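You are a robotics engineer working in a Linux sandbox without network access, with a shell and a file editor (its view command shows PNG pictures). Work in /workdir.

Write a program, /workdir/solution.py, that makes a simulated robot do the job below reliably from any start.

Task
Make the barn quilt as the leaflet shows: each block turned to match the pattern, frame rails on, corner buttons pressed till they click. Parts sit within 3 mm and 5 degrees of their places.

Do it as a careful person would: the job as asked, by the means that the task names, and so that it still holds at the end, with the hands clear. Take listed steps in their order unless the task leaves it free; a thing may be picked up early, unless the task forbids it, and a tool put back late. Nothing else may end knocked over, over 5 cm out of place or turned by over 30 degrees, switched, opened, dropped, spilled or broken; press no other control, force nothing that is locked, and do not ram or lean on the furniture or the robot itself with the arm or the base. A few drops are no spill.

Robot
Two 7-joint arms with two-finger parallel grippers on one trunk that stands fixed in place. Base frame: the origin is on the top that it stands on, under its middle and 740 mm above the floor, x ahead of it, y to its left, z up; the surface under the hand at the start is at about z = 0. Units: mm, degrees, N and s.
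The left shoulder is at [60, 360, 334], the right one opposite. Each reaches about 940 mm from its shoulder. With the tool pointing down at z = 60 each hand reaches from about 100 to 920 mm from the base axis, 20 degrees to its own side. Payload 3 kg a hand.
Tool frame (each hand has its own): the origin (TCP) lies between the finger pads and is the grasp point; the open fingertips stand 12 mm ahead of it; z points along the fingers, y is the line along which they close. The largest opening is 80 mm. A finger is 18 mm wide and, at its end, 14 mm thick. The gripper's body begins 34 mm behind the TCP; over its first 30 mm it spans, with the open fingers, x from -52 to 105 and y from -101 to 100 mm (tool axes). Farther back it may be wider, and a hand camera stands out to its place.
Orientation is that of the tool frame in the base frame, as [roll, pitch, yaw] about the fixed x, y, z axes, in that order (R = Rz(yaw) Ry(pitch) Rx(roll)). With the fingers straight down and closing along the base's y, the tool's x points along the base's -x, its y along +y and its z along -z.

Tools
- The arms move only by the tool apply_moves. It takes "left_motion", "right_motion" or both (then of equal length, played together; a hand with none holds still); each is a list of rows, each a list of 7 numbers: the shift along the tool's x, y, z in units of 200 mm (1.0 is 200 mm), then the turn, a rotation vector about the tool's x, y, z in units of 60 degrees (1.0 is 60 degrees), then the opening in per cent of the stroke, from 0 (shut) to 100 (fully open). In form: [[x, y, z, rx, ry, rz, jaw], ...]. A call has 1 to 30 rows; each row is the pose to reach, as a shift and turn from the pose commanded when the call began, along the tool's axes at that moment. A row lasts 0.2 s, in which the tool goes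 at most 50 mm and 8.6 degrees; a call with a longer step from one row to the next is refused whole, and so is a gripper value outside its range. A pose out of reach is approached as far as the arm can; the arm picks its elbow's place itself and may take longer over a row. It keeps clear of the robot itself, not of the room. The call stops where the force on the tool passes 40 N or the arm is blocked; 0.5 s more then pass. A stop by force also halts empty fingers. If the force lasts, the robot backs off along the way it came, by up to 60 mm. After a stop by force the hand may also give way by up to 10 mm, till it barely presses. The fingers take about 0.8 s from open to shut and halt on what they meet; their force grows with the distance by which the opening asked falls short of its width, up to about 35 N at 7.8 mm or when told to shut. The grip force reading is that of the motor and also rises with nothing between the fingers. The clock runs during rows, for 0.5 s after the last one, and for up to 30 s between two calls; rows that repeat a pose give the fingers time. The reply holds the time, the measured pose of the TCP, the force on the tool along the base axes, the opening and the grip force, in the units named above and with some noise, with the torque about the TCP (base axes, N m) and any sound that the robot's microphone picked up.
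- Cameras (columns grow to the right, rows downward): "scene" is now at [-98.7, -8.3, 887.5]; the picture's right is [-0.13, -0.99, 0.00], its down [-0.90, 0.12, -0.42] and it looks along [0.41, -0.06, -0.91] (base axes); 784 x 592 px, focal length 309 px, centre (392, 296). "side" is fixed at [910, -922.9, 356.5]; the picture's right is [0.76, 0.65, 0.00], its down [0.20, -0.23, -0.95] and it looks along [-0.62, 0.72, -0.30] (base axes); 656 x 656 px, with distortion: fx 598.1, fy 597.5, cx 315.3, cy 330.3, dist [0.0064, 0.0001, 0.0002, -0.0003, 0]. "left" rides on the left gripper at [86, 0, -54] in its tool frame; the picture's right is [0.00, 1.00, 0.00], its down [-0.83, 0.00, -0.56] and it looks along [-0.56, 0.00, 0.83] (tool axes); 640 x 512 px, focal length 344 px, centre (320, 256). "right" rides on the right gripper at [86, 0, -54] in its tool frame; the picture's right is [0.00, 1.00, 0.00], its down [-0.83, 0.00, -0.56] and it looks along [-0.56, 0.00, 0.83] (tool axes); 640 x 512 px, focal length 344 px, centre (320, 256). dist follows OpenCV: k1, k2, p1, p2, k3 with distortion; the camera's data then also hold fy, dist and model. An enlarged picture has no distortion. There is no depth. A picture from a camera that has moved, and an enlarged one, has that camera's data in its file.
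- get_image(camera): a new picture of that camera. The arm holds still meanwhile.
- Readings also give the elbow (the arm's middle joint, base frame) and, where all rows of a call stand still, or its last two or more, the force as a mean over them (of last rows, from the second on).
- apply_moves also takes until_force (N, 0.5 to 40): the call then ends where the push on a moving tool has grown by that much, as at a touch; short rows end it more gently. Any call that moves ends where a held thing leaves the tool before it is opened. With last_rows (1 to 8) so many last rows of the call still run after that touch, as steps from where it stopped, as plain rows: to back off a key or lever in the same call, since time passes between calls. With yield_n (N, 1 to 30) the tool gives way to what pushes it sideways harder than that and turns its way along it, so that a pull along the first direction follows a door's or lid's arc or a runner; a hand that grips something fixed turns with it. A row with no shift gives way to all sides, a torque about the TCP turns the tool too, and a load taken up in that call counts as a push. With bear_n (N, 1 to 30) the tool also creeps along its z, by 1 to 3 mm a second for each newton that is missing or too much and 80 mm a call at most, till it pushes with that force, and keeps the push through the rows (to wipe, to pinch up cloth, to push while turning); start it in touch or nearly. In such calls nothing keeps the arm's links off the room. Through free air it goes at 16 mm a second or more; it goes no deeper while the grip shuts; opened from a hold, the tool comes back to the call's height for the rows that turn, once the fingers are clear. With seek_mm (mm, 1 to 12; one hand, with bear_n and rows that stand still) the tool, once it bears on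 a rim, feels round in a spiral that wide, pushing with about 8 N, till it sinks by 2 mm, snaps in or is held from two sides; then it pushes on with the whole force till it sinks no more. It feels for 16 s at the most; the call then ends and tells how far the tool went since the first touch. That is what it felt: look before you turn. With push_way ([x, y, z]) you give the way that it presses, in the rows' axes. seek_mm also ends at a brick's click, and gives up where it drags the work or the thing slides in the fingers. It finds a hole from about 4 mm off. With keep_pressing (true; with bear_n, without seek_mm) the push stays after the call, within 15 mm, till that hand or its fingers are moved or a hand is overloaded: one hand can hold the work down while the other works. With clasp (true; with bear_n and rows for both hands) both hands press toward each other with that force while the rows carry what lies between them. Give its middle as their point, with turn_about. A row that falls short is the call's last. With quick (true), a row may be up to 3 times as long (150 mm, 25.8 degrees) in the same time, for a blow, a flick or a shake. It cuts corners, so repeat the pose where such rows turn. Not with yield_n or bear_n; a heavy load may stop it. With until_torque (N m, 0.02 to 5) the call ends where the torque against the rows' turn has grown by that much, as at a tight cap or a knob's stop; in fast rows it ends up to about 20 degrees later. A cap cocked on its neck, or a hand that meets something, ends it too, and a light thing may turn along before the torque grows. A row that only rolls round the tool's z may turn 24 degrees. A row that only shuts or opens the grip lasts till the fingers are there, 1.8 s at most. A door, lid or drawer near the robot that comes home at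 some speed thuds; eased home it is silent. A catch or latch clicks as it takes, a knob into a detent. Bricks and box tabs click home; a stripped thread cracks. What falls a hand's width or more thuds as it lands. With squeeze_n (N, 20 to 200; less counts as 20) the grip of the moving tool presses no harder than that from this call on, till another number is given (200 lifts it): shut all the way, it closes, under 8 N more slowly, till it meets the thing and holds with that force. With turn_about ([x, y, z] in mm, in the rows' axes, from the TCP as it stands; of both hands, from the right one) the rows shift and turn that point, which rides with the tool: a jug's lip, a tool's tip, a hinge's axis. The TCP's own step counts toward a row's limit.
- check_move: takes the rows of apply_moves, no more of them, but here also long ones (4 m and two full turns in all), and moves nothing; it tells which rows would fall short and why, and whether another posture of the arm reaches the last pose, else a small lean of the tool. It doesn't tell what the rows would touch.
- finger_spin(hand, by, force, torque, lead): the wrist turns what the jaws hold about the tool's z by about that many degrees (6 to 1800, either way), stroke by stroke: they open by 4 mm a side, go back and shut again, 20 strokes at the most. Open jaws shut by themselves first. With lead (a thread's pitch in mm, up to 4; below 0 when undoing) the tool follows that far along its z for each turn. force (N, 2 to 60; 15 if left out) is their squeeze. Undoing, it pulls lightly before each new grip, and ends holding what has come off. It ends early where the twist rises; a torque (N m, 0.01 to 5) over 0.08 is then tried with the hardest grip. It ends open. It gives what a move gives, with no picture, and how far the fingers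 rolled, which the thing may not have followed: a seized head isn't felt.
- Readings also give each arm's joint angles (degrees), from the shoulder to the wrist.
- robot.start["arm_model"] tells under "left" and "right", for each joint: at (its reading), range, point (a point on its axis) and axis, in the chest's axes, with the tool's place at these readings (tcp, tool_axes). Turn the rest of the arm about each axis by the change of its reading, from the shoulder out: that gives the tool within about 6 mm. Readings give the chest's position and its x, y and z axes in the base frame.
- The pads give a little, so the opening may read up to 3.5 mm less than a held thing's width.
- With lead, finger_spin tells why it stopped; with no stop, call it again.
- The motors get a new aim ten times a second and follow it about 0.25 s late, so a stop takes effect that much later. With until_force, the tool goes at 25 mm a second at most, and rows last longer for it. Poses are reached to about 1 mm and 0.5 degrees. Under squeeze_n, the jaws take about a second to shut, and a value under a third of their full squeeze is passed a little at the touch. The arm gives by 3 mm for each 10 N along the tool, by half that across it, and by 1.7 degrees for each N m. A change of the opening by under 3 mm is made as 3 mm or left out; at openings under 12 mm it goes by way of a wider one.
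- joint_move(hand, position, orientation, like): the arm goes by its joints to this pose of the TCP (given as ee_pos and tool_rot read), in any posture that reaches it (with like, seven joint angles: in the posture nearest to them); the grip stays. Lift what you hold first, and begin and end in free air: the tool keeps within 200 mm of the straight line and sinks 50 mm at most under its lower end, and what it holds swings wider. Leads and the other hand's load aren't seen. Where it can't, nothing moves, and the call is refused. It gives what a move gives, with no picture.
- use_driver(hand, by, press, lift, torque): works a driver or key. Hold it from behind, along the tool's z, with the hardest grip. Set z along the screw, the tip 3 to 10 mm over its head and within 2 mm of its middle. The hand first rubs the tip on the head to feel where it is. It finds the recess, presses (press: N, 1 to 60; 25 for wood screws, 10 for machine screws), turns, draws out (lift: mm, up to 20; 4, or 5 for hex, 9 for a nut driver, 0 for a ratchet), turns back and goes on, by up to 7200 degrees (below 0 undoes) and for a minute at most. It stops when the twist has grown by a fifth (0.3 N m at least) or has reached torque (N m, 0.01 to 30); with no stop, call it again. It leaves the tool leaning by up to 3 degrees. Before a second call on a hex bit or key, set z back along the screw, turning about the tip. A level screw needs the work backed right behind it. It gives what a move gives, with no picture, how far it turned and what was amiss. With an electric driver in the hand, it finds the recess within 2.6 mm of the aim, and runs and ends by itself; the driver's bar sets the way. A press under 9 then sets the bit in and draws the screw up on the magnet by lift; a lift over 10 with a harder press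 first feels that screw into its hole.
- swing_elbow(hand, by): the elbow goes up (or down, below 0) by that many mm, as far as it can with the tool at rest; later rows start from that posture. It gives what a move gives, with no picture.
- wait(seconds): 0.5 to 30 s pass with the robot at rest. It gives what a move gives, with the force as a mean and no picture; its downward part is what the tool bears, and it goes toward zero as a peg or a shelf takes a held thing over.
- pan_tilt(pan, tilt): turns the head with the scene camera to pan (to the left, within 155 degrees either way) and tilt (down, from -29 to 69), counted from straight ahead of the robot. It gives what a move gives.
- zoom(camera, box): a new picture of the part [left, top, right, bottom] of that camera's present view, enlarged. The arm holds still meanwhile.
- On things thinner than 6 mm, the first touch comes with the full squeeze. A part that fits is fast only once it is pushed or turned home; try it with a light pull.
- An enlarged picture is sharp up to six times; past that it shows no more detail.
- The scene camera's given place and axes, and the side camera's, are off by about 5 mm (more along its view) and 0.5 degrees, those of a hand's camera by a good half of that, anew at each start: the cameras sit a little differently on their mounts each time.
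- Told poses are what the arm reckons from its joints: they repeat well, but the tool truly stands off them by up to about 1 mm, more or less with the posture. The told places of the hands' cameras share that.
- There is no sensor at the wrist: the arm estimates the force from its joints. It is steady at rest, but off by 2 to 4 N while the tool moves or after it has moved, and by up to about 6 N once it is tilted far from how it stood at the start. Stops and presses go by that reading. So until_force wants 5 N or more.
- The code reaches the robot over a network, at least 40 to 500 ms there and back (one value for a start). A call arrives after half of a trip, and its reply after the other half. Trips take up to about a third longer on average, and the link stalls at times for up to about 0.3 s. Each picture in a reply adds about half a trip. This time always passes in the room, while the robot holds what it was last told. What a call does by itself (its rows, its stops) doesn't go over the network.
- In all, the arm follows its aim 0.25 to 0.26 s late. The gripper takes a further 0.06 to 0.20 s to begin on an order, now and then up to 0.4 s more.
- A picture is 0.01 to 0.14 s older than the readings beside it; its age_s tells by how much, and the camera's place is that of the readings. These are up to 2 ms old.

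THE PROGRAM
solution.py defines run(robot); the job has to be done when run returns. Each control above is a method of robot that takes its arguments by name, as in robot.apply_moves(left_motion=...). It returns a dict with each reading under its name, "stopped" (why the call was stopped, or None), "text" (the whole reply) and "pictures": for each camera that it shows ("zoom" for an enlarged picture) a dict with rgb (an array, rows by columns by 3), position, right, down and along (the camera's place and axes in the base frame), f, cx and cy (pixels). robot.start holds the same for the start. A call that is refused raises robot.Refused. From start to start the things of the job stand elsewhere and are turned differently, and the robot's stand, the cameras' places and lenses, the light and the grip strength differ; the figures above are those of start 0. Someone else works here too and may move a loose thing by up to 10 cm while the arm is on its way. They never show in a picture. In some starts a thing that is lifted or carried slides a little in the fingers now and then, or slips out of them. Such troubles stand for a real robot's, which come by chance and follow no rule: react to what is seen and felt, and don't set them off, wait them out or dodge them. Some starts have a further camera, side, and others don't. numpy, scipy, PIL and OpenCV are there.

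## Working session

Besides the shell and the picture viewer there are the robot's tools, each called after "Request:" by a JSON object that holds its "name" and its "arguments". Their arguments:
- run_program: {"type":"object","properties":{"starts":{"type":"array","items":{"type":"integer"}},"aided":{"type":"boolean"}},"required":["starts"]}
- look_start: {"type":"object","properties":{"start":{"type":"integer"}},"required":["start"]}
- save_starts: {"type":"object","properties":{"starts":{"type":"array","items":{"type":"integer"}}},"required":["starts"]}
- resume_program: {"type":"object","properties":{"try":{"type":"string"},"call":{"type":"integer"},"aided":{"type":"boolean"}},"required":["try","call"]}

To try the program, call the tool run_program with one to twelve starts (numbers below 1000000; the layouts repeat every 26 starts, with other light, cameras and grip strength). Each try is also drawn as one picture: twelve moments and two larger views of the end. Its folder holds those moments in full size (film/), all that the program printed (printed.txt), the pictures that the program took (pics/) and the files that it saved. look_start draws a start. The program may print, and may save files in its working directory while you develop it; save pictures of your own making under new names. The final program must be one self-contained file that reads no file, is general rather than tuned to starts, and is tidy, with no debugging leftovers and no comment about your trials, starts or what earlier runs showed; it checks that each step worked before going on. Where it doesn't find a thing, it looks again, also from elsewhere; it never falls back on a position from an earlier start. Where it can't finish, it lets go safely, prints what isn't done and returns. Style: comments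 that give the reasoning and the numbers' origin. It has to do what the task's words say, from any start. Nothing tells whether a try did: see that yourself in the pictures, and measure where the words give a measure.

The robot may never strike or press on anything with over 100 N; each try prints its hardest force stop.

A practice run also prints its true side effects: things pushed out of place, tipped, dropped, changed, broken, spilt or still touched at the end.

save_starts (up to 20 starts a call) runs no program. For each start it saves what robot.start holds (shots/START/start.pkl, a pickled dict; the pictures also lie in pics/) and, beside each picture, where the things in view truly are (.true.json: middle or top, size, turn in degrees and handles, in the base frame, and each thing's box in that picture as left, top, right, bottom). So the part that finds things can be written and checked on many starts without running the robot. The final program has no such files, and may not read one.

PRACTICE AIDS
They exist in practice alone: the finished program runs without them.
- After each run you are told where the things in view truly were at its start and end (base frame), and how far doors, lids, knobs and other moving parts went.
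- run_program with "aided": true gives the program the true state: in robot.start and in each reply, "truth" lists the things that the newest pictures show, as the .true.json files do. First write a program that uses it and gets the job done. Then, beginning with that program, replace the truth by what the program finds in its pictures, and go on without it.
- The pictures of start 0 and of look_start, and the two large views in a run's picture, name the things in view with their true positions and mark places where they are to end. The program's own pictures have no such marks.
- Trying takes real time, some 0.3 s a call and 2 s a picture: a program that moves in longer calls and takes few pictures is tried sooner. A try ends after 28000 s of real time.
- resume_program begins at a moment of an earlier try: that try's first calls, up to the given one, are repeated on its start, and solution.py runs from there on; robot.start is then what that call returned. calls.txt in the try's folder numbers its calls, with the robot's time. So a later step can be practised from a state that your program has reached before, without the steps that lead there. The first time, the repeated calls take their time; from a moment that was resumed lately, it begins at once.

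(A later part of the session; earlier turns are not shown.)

View /tmp/o.png

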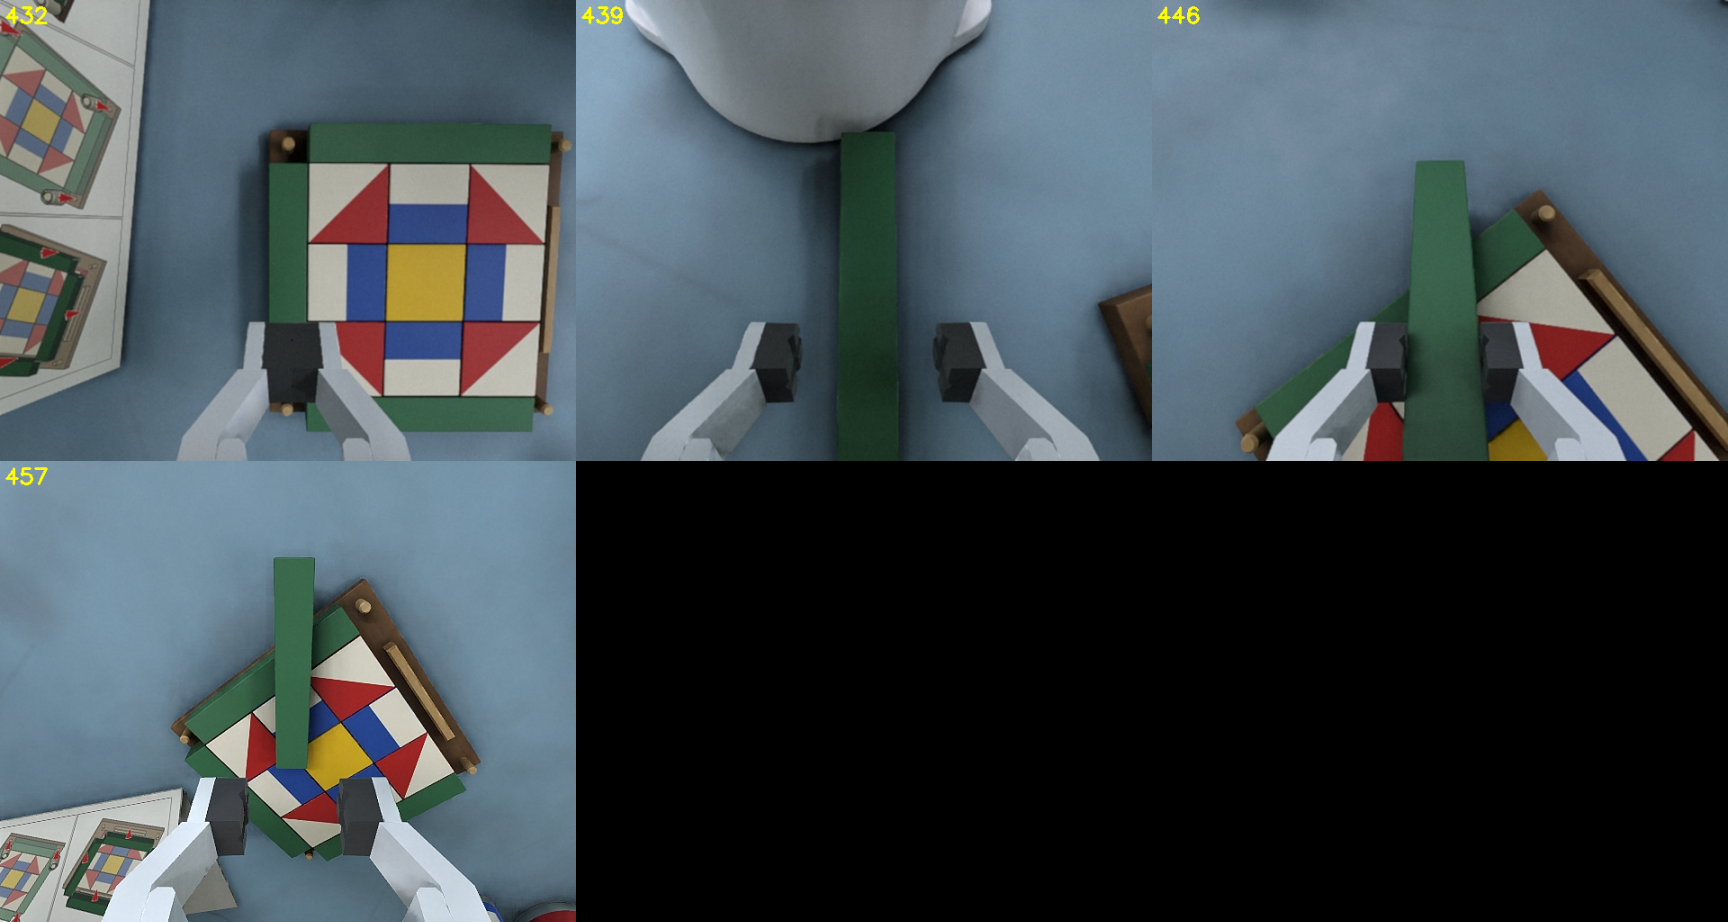

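```bash
cd /workdir; python - <<'E'
import pickle,numpy as np
np.set_printoptions(suppress=True,precision=1,linewidth=200,legacy='1.25')
L=pickle.load(open('/workdir/runs/016_start43/calls.pkl','rb'))
for k in (439,446,457):
    t=L[k][2].get('truth')
    for x in t:
        if 'rail' in x['name'] or 'board' in x['name']: print(k,{a:b for a,b in x.items() if a not in('box','size','pixel_box','name')}, x['name'][:6])
m=np.array(L[443][1]['right_motion'])
from scipy.spatial.transform import Rotation as Ro
r=L[442][2]; R=Ro.from_euler('xyz',r['right_tool_rot'],degrees=True).as_matrix()
for row in m[:10]: print(np.array(r['right_ee_pos'])+R@row[:3]*200, row[3:6]*60)
print(L[443][2]['text'])
E
cat src/f_plan.py
```

```text
439 {'centre': [271.0, -93.0, 14.0], 'yaw': -71.0, 'tilt': 0, 'foot_top_z': [0.0, 28.0]} quilt 
439 {'centre': [299.0, -176.0, 22.0], 'yaw': 19.0, 'tilt': 0, 'foot_top_z': [12.0, 32.0]} green 
439 {'centre': [208.0, -328.0, 10.0], 'yaw': 0.0, 'tilt': 0, 'foot_top_z': [0.0, 20.0]} green 
439 {'centre': [242.0, -10.0, 22.0], 'yaw': 19.0, 'tilt': 0, 'foot_top_z': [12.0, 32.0]} green 
439 {'centre': [353.0, -64.0, 22.0], 'yaw': 109.0, 'tilt': 0, 'foot_top_z': [12.0, 32.0]} green 
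446 {'centre': [391.0, 183.0, 14.0], 'yaw': -142.0, 'tilt': 0, 'foot_top_z': [0.0, 28.0]} quilt 
446 {'centre': [322.0, 130.0, 22.0], 'yaw': -52.0, 'tilt': 0, 'foot_top_z': [12.0, 32.0]} green 
446 {'centre': [314.0, 147.0, 58.0], 'yaw': 1.0, 'tilt': 27, 'foot_top_z': [15.0, 101.0]} green 
446 {'centre': [460.0, 237.0, 22.0], 'yaw': -52.0, 'tilt': 0, 'foot_top_z': [12.0, 32.0]} green 
446 {'centre': [444.0, 114.0, 22.0], 'yaw': 38.0, 'tilt': 0, 'foot_top_z': [12.0, 32.0]} green 
457 {'centre': [391.0, 183.0, 14.0], 'yaw': -142.0, 'tilt': 0, 'foot_top_z': [0.0, 28.0]} quilt 
457 {'centre': [322.0, 130.0, 22.0], 'yaw': -52.0, 'tilt': 0, 'foot_top_z': [12.0, 32.0]} green 
457 {'centre': [311.0, 149.0, 42.0], 'yaw': 0.0, 'tilt': 0, 'foot_top_z': [32.0, 52.0]} green 
457 {'centre': [460.0, 237.0, 22.0], 'yaw': -52.0, 'tilt': 0, 'foot_top_z': [12.0, 32.0]} green 
457 {'centre': [444.0, 114.0, 22.0], 'yaw': 38.0, 'tilt': 0, 'foot_top_z': [12.0, 32.0]} green 
[ 224.9 -328.1   37.8] [ 0.2  0.  -0.1]
[ 224.8 -327.8   52.5] [ 0.4  0.  -0.1]
[ 224.8 -327.8   67.1] [ 0.4  0.  -0.1]
[ 224.8 -327.8   81.6] [ 0.4  0.  -0.1]
[ 233.8 -317.6   81.6] [ 2.1  0.  -2. ]
[ 242.7 -307.3   81.6] [ 3.8  0.  -3.9]
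[ 250.4 -295.4   81.6] [ 5.5  0.  -5.7]
[ 258.1 -283.4   81.6] [ 7.1  0.  -7.6]
[ 264.3 -270.    81.6] [ 8.8  0.  -9.5]
[ 270.5 -256.5   81.6] [ 10.5   0.  -11.4]
time_s: 613.6
left_ee_pos: [282.5, 94.8, 731.4]
left_tool_rot: [-179.9, -0.1, 85.1]
left_contact_force: [-0.7, 0.2, -1.4]
left_moment: [0.26, 0.04, 0.08]
left_width: 30.1
left_grip_force: 0.0
left_joint angles: [47.4, -17.8, 1.7, 74.8, 0.6, 123.2, -45.5]
left_elbow: [45.9, 371.8, 660.1]
right_ee_pos: [275.6, -89.0, 81.5]
right_tool_rot: [179.9, -42.4, -153.5]
right_contact_force: [-0.1, -3.4, 2.0]
right_moment: [0.16, -0.04, -0.21]
right_width: 23.4
right_grip_force: 38.9
right_joint angles: [21.2, 19.8, 23.3, 137.6, 6.1, 64.7, 15.0]
right_elbow: [215.0, -264.9, 605.9]
right joints allow a turn about the tool's z of: [110.0, -270.0]
chest position: [-0.1, 0.1, 333.8]
chest axes: [[1.0, 0.0, 0.0], [0.0, 1.0, 0.0], [0.0, 0.0, 1.0]]
head pan, tilt: [-11.6, 65.9]
stops so far: 1, the hardest at 40 N


# ------------------------------------------------------------------------------------ motion

HOVER = 30.0          # this far above a grasp the fingertips clear even an upright button
FREE_AIR = 55.0       # moves by the joints keep the whole hand above this height
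MOVING, WRIST = BALL_LINK >= 2, BALL_LINK >= 6
SHOULDER, LIMB = (BALL_LINK >= 1) & (BALL_LINK <= 3), (BALL_LINK >= 3) & (BALL_LINK <= 7)
ROOT, FOREARM = BALL_LINK <= 2, (BALL_LINK == 5) & (BALL_CENTRE[:, 2] > -120)
BASE_CENTRES = np.vstack([BALL_CENTRE[BALL_LINK == 0] + [*at, 0] for at in SHOULDERS.values()])
BASE_RADII = np.tile(BALL_RADIUS[BALL_LINK == 0], 2)
# The robot keeps a hand's body 12 mm off the bases, but lets its camera 14 mm nearer than the ball.
KEPT_OFF = (BALL_RADIUS - 14 * (np.arange(len(BALL_RADIUS)) == CAMERA_BALL))[WRIST]
AJAR = 30.0           # the opening of an empty hand on its way
EMPTY_HAND = hand_points(AJAR)
EMPTY_FINGERS = np.r_[lattice((-12, 12), (-32, -11, 11, 32), (FINGERTIP + 4, -8)), lattice((-12, 12), (-45, 45), [-30])]      # ajar or shut
JOINT_EFFORT = np.array([1, 1, 1, 1, 0.6, 0.6, 0.3])


def effort(q, other):
    """How far apart postures are, in degrees; the joints of the wrist move less of the arm."""
    return np.linalg.norm((q - other) * JOINT_EFFORT, axis=-1)


class Ground:
    """The heights of what lies on the table, on a 1 mm grid; each thing is grown by 2 mm."""
    CORNER, SIZE = np.array([-800, -1200]), np.array([2100, 2400])

    def __init__(self, solids):
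        self.heights, self.top = np.zeros(self.SIZE, np.uint8), 0
        for points in sorted(solids, key=lambda points: points[:, 2].max()):
            hull = cv2.convexHull(self.cells(points)[:, ::-1].copy())
            self.top = int(round(points[:, 2].max()))
            cv2.fillConvexPoly(self.heights, hull, self.top)
            cv2.polylines(self.heights, [hull], True, self.top, 3)

    def cells(self, points):
        return np.clip(np.rint(points[..., :2] - self.CORNER), 0, self.SIZE - 1).astype(np.int32)

    def over(self, points):
        i, j = np.moveaxis(self.cells(points), -1, 0)
        return points[..., 2] - self.heights[i, j]

    def headroom(self, T, points):
        """How far the lowest of the points stays above the ground, at each of the poses T."""
        return self.over(apply(T, points)).min(-1)


class Motion:
    """Where one arm can go while the other stands in a given posture.  A load is a set of points
    in the tool frame: the fingers and what they hold.  Plans keep all margins; an arm that is
    under way stands a little off its plan, and is lent some of them."""

    def __init__(self, hand, room, other_posture, refused, under_way=False):
        self.hand, self.room, self.refused = hand, room, refused
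        self.lent_mm, self.lent_degrees = (4.0, 2.0) if under_way else (0.0, 0.0)
        frames = link_frames(OTHER[hand], other_posture)
        self.other = np.r_[ball_centres(OTHER[hand], frames), [frames[8, :3, 3]]], np.r_[BALL_RADIUS, 50]

    def load_gaps(self, tool, load):
        points = apply(tool, load)
        return np.min([self.room.clearance(points), ball_gaps(points, BASE_CENTRES, BASE_RADII) - 3, off_bases(points, 5)], 0)

    def gaps(self, q, load):
        """What is left of each margin in postures q; the margins cover the model's errors."""
        frames = link_frames(self.hand, q)
        balls, tool = ball_centres(self.hand, frames), frames[..., 8, :, :]
        moving, wrist = balls[..., MOVING, :], balls[..., WRIST, :]
        gaps = [np.minimum(self.room.clearance(moving), ball_gaps(moving, *self.other) - 18) - BALL_RADIUS[MOVING],
                ball_gaps(wrist, balls[..., SHOULDER, :], BALL_RADIUS[SHOULDER]) - BALL_RADIUS[WRIST] - 12,
                # The robot won't fold its forearm to within about 22 mm of the shoulder.
                ball_gaps(balls[..., FOREARM, :], balls[..., ROOT, :], BALL_RADIUS[ROOT]) - BALL_RADIUS[FOREARM] - 28,
                balls[..., LIMB, 2] - BALL_RADIUS[LIMB] - 45,
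                off_bases(wrist, 12) - KEPT_OFF,
                self.load_gaps(tool, load)]
        gaps += [pose_distance(tool, T)[..., None] - 20 for T in self.refused]
        return np.concatenate(gaps, -1)

    def awkwardness(self, q, load):
        """Grows to 3 at a margin or a joint's stop, and with a twisted forearm: there the robot's
        control parts from this model.  It is infinite past a margin."""
        clearance, slack = self.gaps(q, load).min(-1), np.minimum(q - LOWEST, HIGHEST - q).min(-1)
        cost = np.maximum(15 - clearance, 0) / 5 + np.maximum(6 - slack, 0) / 2 + np.maximum(np.abs(q[..., 4]) - 75, 0) / 15
        return np.where(clearance > 0, cost, np.inf)

    def settle(self, guesses, goals, load):
        """The postures that guesses lead to at goal poses, and their awkwardness."""
        q, arrived = reach(self.hand, guesses, goals, 25)
        return q, np.where(arrived, self.awkwardness(q, load), np.inf)

    def solve(self, goals, load):
        """The same without guesses; the elbow is swung aside only where that helps much."""
        postures, costs = np.zeros((len(goals), 7)), np.full(len(goals), np.inf)
        for swing in (0, 45, -45):
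            todo = np.flatnonzero(costs > 3)
            if len(todo):
                q, cost = self.settle(first_guess(self.hand, goals[todo], swing), goals[todo], load)
                better = cost + abs(swing) / 30 < costs[todo]
                postures[todo[better]], costs[todo[better]] = q[better], cost[better] + abs(swing) / 30
        return postures, costs

    def descend(self, guesses, ends, load):
        """Settle at the height of a carry over each end pose, then down at it."""
        above, high_cost = self.settle(guesses, shift(z=30) @ ends, load)
        q, cost = self.settle(above, ends, load)
        return q, np.maximum(cost, high_cost)

    def follow(self, q, paths, load):
        """The first of these paths of poses that the arm can follow from posture q, and its
        posture at the end; or None.  Where it starts inside a margin, it may go no deeper."""
        least = np.minimum(self.gaps(q, load) - 2, -self.lent_mm)
        lowest, highest = np.minimum(LOWEST - self.lent_degrees, q), np.maximum(HIGHEST + self.lent_degrees, q)
        length = max(map(len, paths))
        poses = np.array([path + path[-1:] * (length - len(path)) for path in paths])
        alive, postures = np.arange(len(paths)), np.tile(q, (len(paths), 1))
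        for k in range(length):
            moved, arrived = reach(self.hand, postures, poses[alive, k], 6, lowest, highest)
            good = arrived & (np.abs(moved - postures).max(1) < 25) & (self.gaps(moved, load) > least).all(1)
            alive, postures = alive[good], moved[good]
            if not len(alive):
                return None
        return paths[alive[0]], postures[0]

    def polar(self, T):
        x, y = np.moveaxis(T[..., :2, 3] - SHOULDERS[self.hand], -1, 0)
        return np.hypot(x, y), np.degrees(np.arctan2(y, x))

    def way_out(self, q, T, load, ground, lift=HOVER):
        """From a pose near the table straight up by lift, then into free air; gives what follow
        gives.  Where the way up is barred, it slants off.  Close to the shoulder, where the elbow
        can't fold any further, it first goes aside on the level."""
        outward, hover = turn(2, self.polar(T)[1])[:3, :3], shift(z=lift) @ T
        slanting = [[end] for end in ((0, 0, 70), (50, 0, 50), (100, 0, 35), (-70, 0, 35), (0, 70, 35), (0, -70, 35))]
        level = [[side, side + [0, 0, 35]] for radius in (110, 200) for side in circle(radius, 0, sides=12)]
        for options in (slanting, level):
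            ways = [[shift(*outward @ offset) @ hover for offset in offsets] for offsets in options]
            ways = [way for way in ways if ground.headroom(np.array(along(hover, way, 15)), np.r_[load, HAND_UNDERSIDE]).min() > 3]
            found = ways and self.follow(q, [along(T, [hover] + way) for way in ways], load)
            if found:
                return found
        return None

    def swung(self, q, A, B):
        """Postures q at poses A, turned by the first and last joints to face poses B.  The last
        joint's range is under a full turn, which decides the way round."""
        q, sweep = q.copy(), self.polar(B)[1] - self.polar(A)[1]
        q[..., 0] += sweep
        q[..., 6] = wrap(q[..., 6] + sweep - heading(B) + heading(A))
        return q

    def arc(self, A, toward, spin):
        """From pose A round the arm's axis to above another pose; the wrist turns by spin."""
        (r0, a0), (r1, a1) = self.polar(A), self.polar(toward)
        count = int(max(np.hypot(r1 - r0, np.radians(a1 - a0) * max(r0, r1)) / 38, abs(a1 - a0 + spin) / 7.5)) + 1
        share = np.arange(1, count + 1) / count
        poses = turn(2, share * (a1 - a0 + spin)) @ pose((0, 0, A[2, 3]), A[:3, :3])
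        azimuth = turn(2, a0 + share * (a1 - a0))
        poses[:, :2, 3] = SHOULDERS[self.hand] + (r0 + share * (r1 - r0))[:, None] * azimuth[:, :2, 0]
        return list(poses)

    def carry(self, q, A, B, end, load):
        """From A on the level to B and down to end.  If the direct arc is barred, the wrist
        is turned at some point in the open, or the arm sweeps round at another radius with the
        wrist turned before or after.  Gives what follow gives."""
        spin = q[6] - self.swung(q, A, B)[6]
        middle = (A[:3, 3] + B[:3, 3]) / 2
        vias = [shift(*middle + offset) for offset in lattice(*[(0, 130, -130, 260, -260)] * 2, [0])]
        vias = sorted((V for V in vias if 260 < self.polar(V)[0] < 680), key=lambda V: gap(A, V) + gap(V, B))
        detours = [[(via, 0), (via, spin), (B, 0)] for via in vias[:10]]
        for radius, first in itertools.product((430, 360, 300, 250), (0, spin)):
            out, back = (flat(*SHOULDERS[self.hand], self.polar(T)[1]) @ shift(radius) for T in (A, B))
            detours.append([(out, first), (back, 0), (B, spin - first)])
        for routes in ([[(B, spin)]], detours):
            ways = [[A] for _ in routes]
            for way, legs in zip(ways, routes):
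                for toward, leg_spin in legs:
                    way += self.arc(way[-1], toward, leg_spin)
                way += along(way[-1], [B, end])
            found = self.follow(q, ways, load)
            if found:
                return found
        return None

    def in_free_air(self, q):
        """The gaps of postures for a move by the joints with an empty hand.  With the wrist near
        or behind the first axis, the robot may choose another posture than the one asked for."""
        frames = link_frames(self.hand, q)
        lowest = apply(frames[..., 8, :, :], EMPTY_HAND)[..., 2].min(-1)
        more = [lowest - FREE_AIR, self.polar(frames[..., 5, :, :])[0] - 150, 5 * (q[..., 1] + 50)]
        return np.concatenate([self.gaps(q, EMPTY_FINGERS), np.stack(more, -1)], -1)

    def passable(self, A, B, least):
        """Which of the straight moves of the joints from postures A to B keep the least gaps."""
        clear = np.ones(len(A), bool)
        for stride in (20, 3):      # degrees; the coarse pass sorts out most at little cost
            if clear.any():
                start, step = A[clear, None], (B - A)[clear, None]
                shares = np.linspace(0, 1, 3 + int((np.abs(step) * JOINT_EFFORT).max() / stride))
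                clear[clear] = (self.in_free_air(start + shares[:, None] * step) > least).all((1, 2))
        return clear

    def stops_between(self, start, goal):
        """Free postures that mix the joints of two others; most have the arm pulled in or up."""
        stops = start + RANDOM.uniform(-0.1, 1.1, (600, 7)) * (goal - start)
        stops[:, :2] += RANDOM.normal((0, -10), (25, 12), (600, 2))
        stops[150:, [1, 3]] = RANDOM.uniform((-45, -165), (25, -45), (450, 2))
        stops[150:, [2, 4]] *= RANDOM.uniform(0, 1, (450, 1))
        stops[150:, 5] = np.maximum(stops[150:, 1] - stops[150:, 3], 50)
        stops = np.clip(stops, LOWEST, HIGHEST)
        return RANDOM.permutation(stops[self.in_free_air(stops).min(1) > 12])[:200]

    def route(self, start, goal):
        """Postures that lead from start to goal by straight moves of the joints, or None.
        Trees of such moves grow from both ends over a set of stops until they share one."""
        least = np.minimum(self.in_free_air(np.array([start, goal])).min(0) - 2, 0)
        if self.passable(start[None], goal[None], least)[0]:
            return [goal]
        nodes = np.r_[[start, goal], self.stops_between(start, goal)]
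        untried = [effort(nodes[:, None], nodes) for _ in range(2)]
        trees = [{0: [0]}, {1: [1]}]      # each stop of a tree with the way to it
        for _ in range(8):
            for tree, efforts in zip(trees, untried):
                inner, outer = np.array(list(tree)), np.setdiff1d(range(len(nodes)), list(tree))
                nearest = inner[efforts[np.ix_(outer, inner)].argmin(1)]
                efforts[outer, nearest] = np.inf
                clear = self.passable(nodes[nearest], nodes[outer], least)
                tree.update({k: tree[j] + [k] for j, k in zip(nearest[clear], outer[clear])})
            ways = [nodes[trees[0][k] + trees[1][k][-2::-1]] for k in trees[0].keys() & trees[1].keys()]
            if ways:
                return list(min(ways, key=lambda way: (effort(way[:-1], way[1:]) + 40).sum())[1:])
        return None

    def viewpoints(self, target, distance, tilts=(10, 30)):
        """Postures that show a point a little above the middle of the picture, where the fingers
        don't cover it, with the yaw and cost of each; the least awkward and the first tilt come first."""
        poses = np.array([tool_pose((0, 0, 0), yaw, tilt) for tilt in tilts for yaw in range(0, 360, 20)])
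        poses[:, :3, 3] = target - apply(poses @ CAMERA, distance * np.array([[0, -0.1, 1]]))[:, 0]
        postures, costs = self.solve(poses, EMPTY_FINGERS)
        costs += np.arange(len(poses)) // 18 / 2
        costs[apply(poses, EMPTY_HAND)[..., 2].min(1) < FREE_AIR + 15] = np.inf
        return [(postures[k], heading(poses[k]), costs[k]) for k in np.argsort(costs, kind="stable") if costs[k] < np.inf]


# ------------------------------------------------------------------------------------ grasps

def grasp_pose(x, y, tip_height, yaw, tilt):
    """The tool over a point with the lowest corner of its fingers at a given height."""
    drop = FINGERTIP * np.cos(np.radians(tilt)) + FINGER_HALF * abs(np.sin(np.radians(tilt)))
    return tool_pose((x, y, tip_height + drop), yaw, tilt)


def part_grasps(part, aside):
    """Tool poses in a part's frame, each with a cost that grows with its oddness.

    On the board a finger ends up over a neighbour, so the depth of the grip is how far the part
    must drop when let go.  With 11.5 mm it is already between its neighbours, and it can still
    slide some way in the fingers.  A lying button is gripped below its widest line.
    To set a part aside, odder grasps will do."""
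    frame, half = part.stance()
    square = abs(half[0] - half[1]) < 1
    disc = square and part.kind.round
    depth = 19.0 if part.toppled() else 14.0 if disc else 11.5
    offsets = [0] if disc else [0, 0.43, -0.43] + [0.22, -0.22] * (part.kind is RAIL) + [0.72, -0.72] * aside
    tilts = {0: 0, 15: 1, -12: 2, 30: 3, **({42: 5, 52: 7, 58: 9, -26: 7} if aside else {})}
    for yaw, offset, tilt, shallow in itertools.product(range(0, 360, 30 if disc else 90 if square else 180), offsets, tilts, (0, 4.5)):
        x, y, _ = turn(2, yaw)[:3, 0] * offset * half[0]
        grasp = grasp_pose(x, y, 2 * half[2] - depth + shallow, yaw, tilt)
        if not (np.abs(apply(grasp, HAND_UNDERSIDE) - [0, 0, half[2]]) < half + 4).all(1).any():
            yield frame @ grasp, tilts[tilt] + np.hypot(x, y) / 6 + 1.2 * shallow


def grips(part, aside):
    """The widths by which to grip a part, each with its grasps.  A block whose faces the fingers
    can't get at is set aside by two opposite corners."""
    half, grasps = part.stance()[1], list(part_grasps(part, aside))
    yield 2 * half[1], grasps
    if aside and part.kind in (CENTRE, STRIPED, TRIANGLE) and not part.toppled():
        yield 2 * np.hypot(*half[:2]) - 1, [(turn(2, 45) @ grasp, cost) for grasp, cost in grasps if gap(grasp, shift()) < 1]


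def stud_grasps():
    """The board is slid by a stud, best by the middle one; the fingertips stay 2 mm above it."""
    for x, y, yaw, tilt in itertools.product(*[(0, PITCH, -PITCH)] * 2, range(0, 360, 90), (0, 15, 30)):
        yield grasp_pose(x, y, BOARD_TOP + 2, yaw, tilt), tilt / 15 + np.hypot(x, y) / 20


def release_lift(ground, tools, width):
    """How far above these poses the hand must stop so that it can open 2 mm above the ground."""
    return np.maximum(2 - np.minimum(*(ground.headroom(tools, hand_points(width + k)) for k in (0, 10))), 0)


class Plan:
    """How one hand takes a thing of some width and where it brings it.  grasp is the tool in the
    thing's frame.  The hand comes down from the posture entry by its way out in reverse, and way
    holds the poses with the thing."""

    def __init__(self, hand, thing, width, grasp, opening, way_out, way, goal, place=None):
        self.hand, self.thing, self.width, self.grasp, self.opening = hand, thing, width, grasp, opening
        self.approach, self.entry = way_out[0][-2::-1], way_out[1]
        self.way, self.goal, self.place = way, goal, place
        self.abandoned = False      # once set, one try has been made to bring the thing elsewhere


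def finger_room(motion, ground, tools, opening):
    """What the open hand has to spare at each of these poses."""
    return np.minimum(ground.headroom(tools, hand_points(opening)) - 0.5, motion.load_gaps(tools, finger_points(opening)).min(-1))


def picks(motion, ground, T, width, grasps, plays=(20, 12, 7)):
    """Those grasps of a thing at T that have room and reach: (cost, grasp, opening, posture).
    The fingers are opened by the widest play that fits."""
    poses, costs = (np.array(column) for column in zip(*grasps))
    openings = np.minimum(width + np.array(plays), STROKE)
    fits = np.array([finger_room(motion, ground, T @ poses, opening) > 0 for opening in openings])
    keep, narrow = np.flatnonzero(fits.any(0)), fits.argmax(0)
    postures, awkward = motion.solve(T @ poses[keep], finger_points(openings[-1])[::2])
    return [(costs[k] + extra + 2 * narrow[k], poses[k], openings[narrow[k]], q)
            for k, q, extra in zip(keep, postures, awkward) if extra < np.inf]


def carry_way(motion, ground, q, part, width, grasp, goal):
    """The way of a part to its release over goal, and the last posture; or None.  It is carried
    just above the tallest thing on the table, so that a slip is a short fall; held off its middle,
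    it may droop and is carried higher."""
    start, end = part.T @ grasp, goal @ grasp
    height = max(ground.top, QUILT_TOP) + 18 + gap(start, part.T @ shift(z=part.kind.height / 2)) / 2
    A, B = (shift(z=height - apply(T, part.kind.corners)[:, 2].min()) @ T @ grasp for T in (part.T, goal))
    lift = shift(z=release_lift(ground, end, width))
    load = np.r_[finger_points(width + 10)[::2], apply(inverse(grasp), part.kind.foot)]
    up = motion.follow(q, [between(start, A)], load) or motion.way_out(q, start, load, ground)
    onward = up and motion.carry(up[1], up[0][-1], lift @ B if part.toppled() else B, lift @ end, load)
    return onward and (up[0] + onward[0][1:], onward[1])


def plan_transfer(motion, ground, parts, grip, goals, aside, posture, worst):
    """The simplest way to bring one of these like parts to one of the goals, which are
    (pose, cost, place), for an arm that now stands in a given posture; or None.  At the goal
    the arm's awkwardness may not pass worst."""
    width, grasps = grip
    fingers, tool, takes = finger_points(width + 10)[::2], tool_at(motion.hand, posture), []
    for part in parts:
        for cost, grasp, opening, q in picks(motion, ground, part.T, width, grasps):
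            there = gap(part.T @ grasp, tool) < 110 and angle_between(part.T @ grasp, tool) < 6      # no reason to leave
            takes.append((cost + effort(q, posture) / 100 - 1.5 * there, grasp, q, part, opening))
    if not takes:
        return None
    take_costs, take_grasps, take_postures = (np.array(column) for column in list(zip(*takes))[:3])
    goal_poses, goal_costs = (np.array(column) for column in list(zip(*goals))[:2])
    ends = goal_poses[None] @ take_grasps[:, None]
    lifts = np.array([release_lift(ground, row, width) for row in ends])
    ends[..., 2, 3] += lifts
    costs = take_costs[:, None] + goal_costs + lifts / (1.5 if aside else 6)
    costs[lifts > (60 if parts[0].toppled() else 0.5 if aside else 14.5)] = np.inf

    @functools.cache
    def way_out(take):
        _, grasp, q, part, opening = takes[take]
        return motion.way_out(q, part.T @ grasp, finger_points(opening)[::2], ground)

    order, tries = np.argsort(costs, axis=None)[:min(6000, np.isfinite(costs).sum())], 0
    for first in range(0, len(order), 400):
        i, j = np.unravel_index(order[first:first + 400], costs.shape)
        guesses = motion.swung(take_postures[i], tool_at(motion.hand, take_postures[i]), ends[i, j])
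        postures, awkward = motion.descend(np.clip(guesses, LOWEST, HIGHEST), ends[i, j], fingers)
        total = np.where(awkward <= worst, costs[i, j] + awkward + effort(postures, take_postures[i]) / 100, np.inf)
        for k in itertools.islice((k for k in np.argsort(total) if total[k] < np.inf and way_out(i[k])), 12):
            (_, grasp, q, part, opening), (goal, _, place) = takes[i[k]], goals[j[k]]
            way = carry_way(motion, ground, q, part, width, grasp, goal)
            if way and motion.awkwardness(way[1], fingers) <= worst and motion.way_out(way[1], way[0][-1], fingers, ground):
                return Plan(motion.hand, part, width, grasp, opening, way_out(i[k]), way[0], goal, place)
            tries += 1
        if tries > 60:
            break
    return None


def serves(motion, T, places):
    """Whether the arm has an easy grasp for each of these places of a board at T."""
    for kind in reversed(STEPS):      # the outer places are the first to be out of reach
        wanted = [place.on_board for place in places if place.kind is kind]
        easy = np.array([grasp for grasp, cost in part_grasps(Part(kind, T), False) if cost < 3.1])
        if wanted:
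            ends = (shift(z=10) @ T @ np.array(wanted)[:, None] @ easy).reshape(-1, 4, 4)
            _, costs = motion.descend(first_guess(motion.hand, ends, 0), ends, finger_points(2 * kind.half[1] + 10)[::2])
            if (costs.reshape(len(wanted), -1).min(1) > 2).any():
                return False
    return True


def plan_slide(motion, ground, board, goal):
    """How to slide the bare board to a goal by one of its studs; or None.  The studs stand 24 mm
    apart, which leaves a finger 5 mm on each side."""
    takes = picks(motion, ground, board.T, 2 * STUD_HALF, stud_grasps(), plays=(10,))
    for _, grasp, opening, q in sorted(takes, key=lambda take: take[0])[:15]:
        load = finger_points(opening)[::2]
        way_out = motion.way_out(q, board.T @ grasp, load, ground)
        way = way_out and motion.follow(q, [[T @ grasp for T in between(board.T, goal, 15, 4)]], load)
        if way and motion.way_out(way[1], way[0][-1], load, ground):
            return Plan(motion.hand, board, 2 * STUD_HALF, grasp, opening, way_out, way[0], goal)
    return None
```

```bash
cd /workdir; cat src/c_arm.py | sed -n 1,153p; python dev/stops.py 015_start44 | cut -c1-250
```

```text
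# ---------------------------------------------------------------------------------- the arms

# Both arms are Franka arms: its published link table (a, d, alpha) and joint ranges.
SHOULDERS = {"left": np.array([60.0, 360.0]), "right": np.array([60.0, -360.0])}
OTHER = {"left": "right", "right": "left"}
LINKS = np.array([turn(0, alpha) @ shift(a, 0, d) for a, d, alpha in (
    (0, 333, 0), (0, 0, -90), (0, 316, 90), (82.5, 0, 90), (-82.5, 384, -90), (0, 0, 90), (88, 0, 90))])
FLANGE_TO_TCP = {"left": shift(z=207) @ turn(2, 225), "right": shift(z=207) @ turn(2, 135)}
LOWEST = np.array([-164.0, -99, -164, -174, -164, 1, -164]) + 2.5      # 2.5 degrees to spare
HIGHEST = np.array([164.0, 99, 164, -6, 164, 213, 164]) - 2.5
# How the robot counts the same joints: mirrored on the left, with other zeros at the wrist.
SIGNS = {"left": np.array([-1, 1, -1, -1, -1, -1, -1]), "right": np.array([1, 1, 1, -1, 1, -1, 1])}
ZEROS = {"left": np.array([0, 0, 0, 0, 0, 180, -45]), "right": np.array([0, 0, 0, 0, 0, 180, 45])}
FINGERS_DOWN = turn(1, 180)

# Spheres (x, y, z, radius) that fill the right arm's links as the cameras show them; 8 is the
# tool frame.  The left arm is its mirror image.
BALLS = {
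    0: [(0, 0, 25, 73), (0, 0, 85, 63), (0, 0, 130, 57), (-80, 35, 30, 66), (-80, -35, 30, 66), (-55, 0, 70, 62)],
    1: [(0, 0, -170, 56), (0, -10, -125, 56), (0, -35, -80, 56), (0, -62, -40, 56), (0, -75, 0, 57), (0, -30, 0, 57)],
    2: [(0, 0, 30, 57), (0, 0, 75, 57), (0, -40, 62, 56), (0, -80, 35, 56), (0, -125, 10, 56), (0, -170, 0, 56)],
    3: [(0, 0, -100, 56), (20, 15, -65, 56), (50, 35, -35, 56), (82.5, 56, 0, 57), (82.5, 25, 0, 57)],
    4: [(0, 0, 25, 57), (0, 0, 56, 57), (-32, 35, 35, 56), (-62, 65, 15, 56), (-82.5, 100, 0, 56)],
    5: [(0, 0, -230, 56), (0, 15, -190, 52), (0, 45, -150, 42), (0, 72, -110, 34), (0, 85, -70, 34),
        (0, 85, -35, 38), (0, 80, 0, 48), (0, 40, 0, 46)],
    6: [(0, 0, 10, 48), (45, 5, 10, 46), (88, 35, 0, 48), (88, -10, 0, 46)],
    7: [(0, 0, 78, 46)],
    8: [(92, 0, -62, 22), (70, 0, -85, 10), (50, 0, -100, 10), (-40, 0, -62, 20), (55, 0, -122, 24)]
    + [(0, y, z, 31) for y in (-72, -36, 0, 36, 72) for z in (-62, -92)]}
BALL_LINK = np.concatenate([[link] * len(balls) for link, balls in BALLS.items()])
BALL_CENTRE, BALL_RADIUS = np.hsplit(np.vstack(list(BALLS.values())), [3])
BALL_RADIUS = BALL_RADIUS[:, 0]
MIRROR = np.where(np.isin(BALL_LINK, (2, 4, 6))[:, None], [1, 1, -1], [1, -1, 1])      # in the plane of the arm
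CAMERA_BALL = int(np.argmax(BALL_LINK == 8))
# The edges of the gripper's body, of the box on its back and of the camera that face the table.
# Box and camera come down to the parts in a tilt, so their points leave no room for a corner.
HAND_UNDERSIDE = np.r_[lattice((-20, 20), np.linspace(-100, 100, 11), [-34]),
                       lattice((-31, 31), np.linspace(-100, 100, 11), [-55]),
                       lattice([-53], np.linspace(-18, 18, 7), (-44, -49, -55, -62, -70, -80)),
                       lattice([106], np.linspace(-16, 16, 5), (-42, -48, -55, -62)),
                       lattice((80, 92, 100), np.linspace(-16, 16, 5), [-42])]
STROKE, FINGERTIP, FINGER_HALF, FINGER_THICK = 80.0, 12.0, 9.0, 14.0
CAMERA = shift(86, 0, -54) @ turn(1, -34.2) @ turn(2, 90)


def finger_points(opening):
    """Points on both fingers; behind its pad a finger flares out by 16 mm."""
    pad = lattice((-FINGER_HALF, 0, FINGER_HALF), (0, FINGER_THICK / 2, FINGER_THICK), (FINGERTIP, 4, -6))
    one = np.r_[pad, lattice((-11, 11), (14, 30), [-30])] + [0, opening / 2, 0]
    return np.r_[one, one * [1, -1, 1]]


def hand_points(opening):
    """The fingers and, with 3 mm to spare, the underside of the gripper."""
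    return np.r_[finger_points(opening), HAND_UNDERSIDE + [0, 0, 3]]


def tool_pose(position, yaw, tilt=0.0):
    """Fingers down with the camera opposite to yaw; a tilt above 0 lifts the camera."""
    return shift(*position) @ turn(2, yaw) @ FINGERS_DOWN @ turn(1, tilt)


def heading(T):
    """The yaw of a tool pose, from its closing line, which stays level in any tilt."""
    return np.degrees(np.arctan2(-T[..., 0, 1], T[..., 1, 1]))


def link_frames(hand, q):
    """The frames of the base, the seven links and the tool for postures q (... x 7)."""
    joints = LINKS @ turn(2, q)
    frames = np.empty(np.shape(q)[:-1] + (9, 4, 4))
    frames[..., 0, :, :] = shift(*SHOULDERS[hand], 1)
    for i in range(7):
        frames[..., i + 1, :, :] = frames[..., i, :, :] @ joints[..., i, :, :]
    frames[..., 8, :, :] = frames[..., 7, :, :] @ FLANGE_TO_TCP[hand]
    return frames


def tool_at(hand, q):
    return link_frames(hand, q)[..., 8, :, :]


def ball_centres(hand, frames):
    centres = BALL_CENTRE * MIRROR if hand == "left" else BALL_CENTRE
    return np.concatenate([apply(frames[..., link, :, :], centres[BALL_LINK == link]) for link in BALLS], -2)


def apart(hand, q, other):
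    """How far any bit of the arm is from where it is in another posture.  The joint angles
    don't tell: with the upper arm upright, the first and third joints stand in for each other."""
    first, second = ball_centres(hand, link_frames(hand, np.array([q, other])))[:, BALL_LINK >= 3]
    return np.linalg.norm(first - second, axis=1).max()


def reach(hand, q, goals, rounds, lowest=LOWEST, highest=HIGHEST):
    """Postures near q (n x 7) for the goal poses, by least joint motion as the robot's own
    control does it, and whether they get there.  A radian counts as 200 mm."""
    q = np.array(q, float)
    busy = np.arange(len(q))
    for remaining in range(rounds, -1, -1):
        frames = link_frames(hand, q[busy])
        tool, goal = frames[:, 8], goals[busy]
        twist = np.cross(tool[:, :3, :3], goal[:, :3, :3], axis=1).sum(2) / 2
        error = np.c_[goal[:, :3, 3] - tool[:, :3, 3], 200 * twist]
        size = np.linalg.norm(error, axis=1)
        off = (size > 0.7) | ((tool[:, :3, :3] * goal[:, :3, :3]).sum((1, 2)) < 0)
        busy, frames, error, size = busy[off], frames[off], error[off], size[off]
        if not len(busy) or not remaining:
            break
        error *= np.minimum(1, 120 / np.maximum(size, 1))[:, None]
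        axes = frames[:, 1:8, :3, 2]
        J = np.concatenate([np.cross(axes, frames[:, 8:, :3, 3] - frames[:, 1:8, :3, 3]), 200 * axes], 2)
        for _ in range(2):      # the second pass leaves out the joints that are at a stop
            pull = np.linalg.solve(np.swapaxes(J, 1, 2) @ J + 100 * np.eye(6), error[..., None])
            step = np.degrees((J @ pull)[..., 0])
            stuck = ((q[busy] <= lowest) & (step < 0)) | ((q[busy] >= highest) & (step > 0))
            if not stuck.any():
                break
            J[stuck] = 0
        q[busy] = np.clip(q[busy] + step, lowest, highest)
    arrived = np.ones(len(q), bool)
    arrived[busy] = False
    return q, arrived


def first_guess(hand, goals, swing):
    """An elbow-up posture toward each goal, with the elbow swung aside by about so much."""
    wrist = goals[:, :2, 3] - 207 * goals[:, :2, 2] - SHOULDERS[hand]
    azimuth = np.degrees(np.arctan2(wrist[:, 1], wrist[:, 0]))
    stretch = np.clip((np.hypot(*wrist.T) - 300) / 500, 0, 1)
    q = np.zeros((len(goals), 7))
    q[:, 0], q[:, 1], q[:, 2] = azimuth - swing, 15 + 45 * stretch, 0.8 * swing
    q[:, 3], q[:, 4], q[:, 5] = -160 + 100 * stretch, -swing, 165 - 50 * stretch
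    q = np.clip(q, LOWEST, HIGHEST)
    flange = link_frames(hand, q)[:, 8]
    along_x = (goals[:, :3, 0] * flange[:, :3, 0]).sum(1) + (goals[:, :3, 1] * flange[:, :3, 1]).sum(1)
    along_y = (goals[:, :3, 0] * flange[:, :3, 1]).sum(1) - (goals[:, :3, 1] * flange[:, :3, 0]).sum(1)
    q[:, 6] = np.degrees(np.arctan2(along_y, along_x))
    return np.clip(q, LOWEST, HIGHEST)


def between(A, B, stride=40.0, angle=8.0):
    """Poses on the straight way from A to B, B included."""
    step = step_of(inverse(A) @ B)
    count = max(1, np.linalg.norm(step[:3]) / stride, np.degrees(np.linalg.norm(step[3:])) / angle)
    count = int(np.ceil(count))
    return [A @ nudge(step * k / count) for k in range(1, count + 1)]


def along(start, waypoints, stride=40.0):
    return [T for A, B in zip([start] + list(waypoints), waypoints) for T in between(A, B, stride)]
015_start44 37 apply_moves None stopped in row 13 (right hand): the held thing left the tool; the commanded pose is now the measured one
015_start44 60 apply_moves None stopped in row 18 (right hand): the held thing left the tool; the commanded pose is now the measured one
015_start44 112 apply_moves None stopped in row 8 (right hand): the held thing left the tool; the commanded pose is now the measured one
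015_start44 254 apply_moves None stops so far: 1, the hardest at 56 N | stopped in row 2 (right hand): the force on the tool passed its limit at 56 N (the readings are from after the
015_start44 272 apply_moves None stops so far: 2, the hardest at 56 N | stopped in row 2 (left hand): the force on the tool passed its limit at 47 N (the readings are from after the 
015_start44 289 apply_moves None stops so far: 3, the hardest at 56 N | stopped in row 2 (right hand): the force on the tool passed its limit at 43 N (the readings are from after the
015_start44 298 apply_moves None stops so far: 4, the hardest at 56 N | stopped in row 1 (left hand): the arm was blocked (hand on the robot's body); the commanded pose is now the me
015_start44 315 apply_moves None stops so far: 5, the hardest at 56 N | stopped in row 2 (right hand): the force on the tool passed its limit at 45 N (the readings are from after the
015_start44 341 apply_moves None stops so far: 6, the hardest at 56 N | stopped in row 2 (right hand): the force on the tool passed its limit at 47 N (the readings are from after the
015_start44 367 apply_moves None stops so far: 7, the hardest at 60 N | stopped in row 2 (right hand): the force on the tool passed its limit at 60 N (the readings are from after the
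015_start44 393 apply_moves None stops so far: 8, the hardest at 60 N | stopped in row 2 (right hand): the force on the tool passed its limit at 43 N (the readings are from after the
015_start44 419 apply_moves None stops so far: 9, the hardest at 60 N | stopped in row 2 (right hand): the force on the tool passed its limit at 45 N (the readings are from after the
```

```bash
cd /workdir; grep -n -B3 -A12 "def off_bases" src/*.py; python dev/calls.py 015_start44 253-254 271-272 288-289 297-298 314-315 340-341| cut -c1-200; grep -n "rail" runs/01[3-6]*/log.txt | grep -E "slipped|aside" | wc -l; grep -h "held counts" runs/01[3-6]*/log.txt | sed -E 's/.*counts ([0-9]+) ([0-9]+) ([0-9]+) \[(.*)\]/\1 \2 \3 \4/' | awk '($2>1.15*$1+2) && ($8>3||$8<-3||$7>3||$7<-3)' | head -40
```

```text
src/e_room.py-28-    return (np.sqrt(np.maximum(squares, 0)) - radii).min(-1)
src/e_room.py-29-
src/e_room.py-30-
src/e_room.py:31:def off_bases(points, spare):
src/e_room.py-32-    radius = np.linalg.norm(points[..., None, :2] - np.array(list(SHOULDERS.values())), axis=-1).min(-1)
src/e_room.py-33-    return outside(radius - BASE_RADIUS - spare, points[..., 2] - BASE_TOP)
src/e_room.py-34-
src/e_room.py-35-
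src/e_room.py-36-def hide_robot(view, postures, own=None):
src/e_room.py-37-    """Hide the mast and the arms; of the hand that carries the camera only the fingers show."""
src/e_room.py-38-    view.hide(circle(MAST_FOOT_RADIUS + 5, 0, MAST_FOOT_TOP + 5))
src/e_room.py-39-    view.hide(circle(40, MAST_FOOT_TOP, 105))
src/e_room.py-40-    view.hide(PLATE_MIDDLE + lattice(*[(-1, 1)] * 3) * (PLATE_HALF + 5))
src/e_room.py-41-    pole = POLE_FOOT + np.arange(100, 790, 25)[:, None] * POLE_AXIS
src/e_room.py-42-    view.hide((pole[:, None] + circle(POLE_RADIUS + 5, 0, sides=8)).reshape(-1, 3))
src/e_room.py-43-    for hand, q in postures.items():
253 apply r 1 478.3 [94.3, 225.1, 122.8] [179 -52 147] [  25   40   55 -126   52  156   99] w 67.5 F [-1.3, -13.8, 2.1] 
254 apply r 2 479.6 [88.8, 222.0, 111.9] [179 -52 149] [  25   42   55 -126   52  157   97] w 67.5 F [-2.4, -10.2, -5.1] stops so far: 1, the hardest at 56 N | stopped in row 2 (right hand): the force
271 apply l 1 516.1 [95.7, 225.7, 123.1] [-179  -51  147] [ -39   -9  -15 -171  -20  110  -49] w 67.5 F [-8.5, -12.7, -2.4] stops so far: 1, the hardest at 56 N
272 apply l 2 517.4 [96.0, 224.5, 113.9] [177 -52 149] [ -39   -6  -15 -170  -20  112  -51] w 64.5 F [0.9, -2.8, 0.1] stops so far: 2, the hardest at 56 N | stopped in row 2 (left hand): the force on 
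288 apply r 1 544.6 [94.3, 225.5, 123.5] [179 -52 147] [  25   40   55 -126   51  156   99] w 67.0 F [-2.1, -13.4, 3.7] stops so far: 2, the hardest at 56 N
289 apply r 2 545.9 [92.0, 223.8, 115.8] [178 -52 149] [  25   42   55 -126   51  157   97] w 66.5 F [0.5, -3.2, -2.0] stops so far: 3, the hardest at 56 N | stopped in row 2 (right hand): the force o
297 apply l 1 564.1 [98.6, 225.5, 122.7] [179 -51 147] [ -35   -9  -20 -170  -20  110  -49] w 68.8 F [-2.2, -6.8, -0.9] stops so far: 3, the hardest at 56 N
298 apply l 2 565.2 [98.5, 225.3, 122.6] [179 -52 147] [ -35   -9  -20 -170  -20  110  -49] w 69.2 F [-1.1, -1.2, -0.8] stops so far: 4, the hardest at 56 N | stopped in row 1 (left hand): the arm was
314 apply r 1 593.5 [94.7, 225.2, 122.8] [-179  -52  147] [  25   40   55 -126   51  156   99] w 67.2 F [-0.8, -11.3, 3.2] stops so far: 4, the hardest at 56 N
315 apply r 2 594.8 [92.8, 224.1, 114.4] [179 -52 149] [  25   41   54 -125   51  156   97] w 64.0 F [1.7, -6.5, 0.4] stops so far: 5, the hardest at 56 N | stopped in row 2 (right hand): the force on
340 apply r 1 643.9 [95.0, 225.2, 122.8] [-179  -52  147] [  25   40   55 -125   51  156  100] w 67.5 F [0.5, -11.7, 3.2] stops so far: 5, the hardest at 56 N
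341 apply r 2 645.2 [91.8, 223.3, 113.1] [179 -52 149] [  25   42   55 -126   51  157   97] w 68.0 F [0.9, -7.0, -0.7] stops so far: 6, the hardest at 56 N | stopped in row 2 (right hand): the force o
27
59 71 67 -1.1  0.7 -3.4 -0.   3.9  0.6
15 78 77   2.4   1.   -9.8  -0.1 -11.2  -0.2
45 89 86   4.    1.4 -13.   -0.2 -13.2  -1.3
26 70 75   6.6  -0.7  -5.7   0.1 -11.    1.3
10 14 20 -1.7  0.1  5.4  0.1  3.9 -0. 
42 87 86  0.2  2.3 -3.2 12.3 -0.9 -0.2
10 83 76   5.6  -0.8  -9.2   0.1 -14.    0.2
4 64 73 -11.7   0.9 -10.5   0.   16.3   0.1
31 82 93 -2.9  0.5 -5.8 -0.1  9.4  0.9
11 15 18 -2.6  1.5 10.4  3.3  5.8 -0. 
23 78 77   6.8  -0.8  -8.9   0.1 -15.5   1.4
28 80 92 -3.3 -0.7 -6.7  0.1 11.5 -1.1
12 16 20 -1.9 -1.2  6.7 -2.3  4.   0. 
40 68 99 -3.4 -0.7 -2.1 -0.1  7.6  0. 
14 32 76   5.9  -1.9 -17.5   0.  -14.4   0.9
15 123 130  -8.7  -9.    3.  -26.4  27.3  -0.4
12 64 76  10.3  -1.6  -9.2   0.  -15.5   0.7
7 16 16  2.8  1.6 10.7  3.2 -5.6  0. 
9 13 20 -1.8  0.1  5.9  0.1  3.9  0. 
```

```bash
cd /workdir; cat > /tmp/rb.py <<'E'
import pickle,glob,numpy as np,os
for p in sorted(glob.glob('/workdir/runs/0*_start*/calls.pkl')):
    try: L=pickle.load(open(p,'rb'))
    except Exception as e: continue
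    last=None
    for k,(n,kw,r) in enumerate(L):
        if isinstance(r,str) or r is None: continue
        if n=='get_image' and r.get('truth'):
            h=kw.get('camera')
            if h not in('left','right'): continue
            tcp=np.array(r[h+'_ee_pos'])
            rails=[x for x in r['truth'] if 'rail' in x['name']]
            if not rails: continue
            x=min(rails,key=lambda x:np.linalg.norm(np.array(x['centre'])-tcp))
            d=np.linalg.norm(np.array(x['centre'][:2])-tcp[:2])
            if d>60: continue
            if x['centre'][2]<11 and r[h+'_width']>28 and tcp[2]<70:
                a=np.radians(x['yaw']);u=np.array([np.cos(a),np.sin(a)]);v=np.array([-u[1],u[0]])
                P=np.array([x['centre'][:2]+s*u+t*v for s in np.linspace(-75,75,31) for t in(-12,0,12)])
                rr=min(np.linalg.norm(P-b,axis=1).min() for b in([60,360],[60,-360]))
                last=(k,rr,d)
            elif last and 20<r[h+'_width']<26 and x['centre'][2]>30:
                if last[1]<125 or x['tilt']>4: print(p.split('/')[-2],last[0],k,'r %.0f off %.0f'%last[1:],'tilt',x['tilt'],x['foot_top_z'])
                last=None
E
python /tmp/rb.py; grep -n "BASE_RADIUS\b" src/*.py | head
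```

```text
src/e_room.py:16:BASE_RADIUS, BASE_TOP = 100.0, 158.0
src/e_room.py:33:    return outside(radius - BASE_RADIUS - spare, points[..., 2] - BASE_TOP)Traceback (most recent call last):
  File "/tmp/rb.py", line 11, in <module>
    tcp=np.array(r[h+'_ee_pos'])
                 ~^^^^^^^^^^^^^
KeyError: 'right_ee_pos'
```

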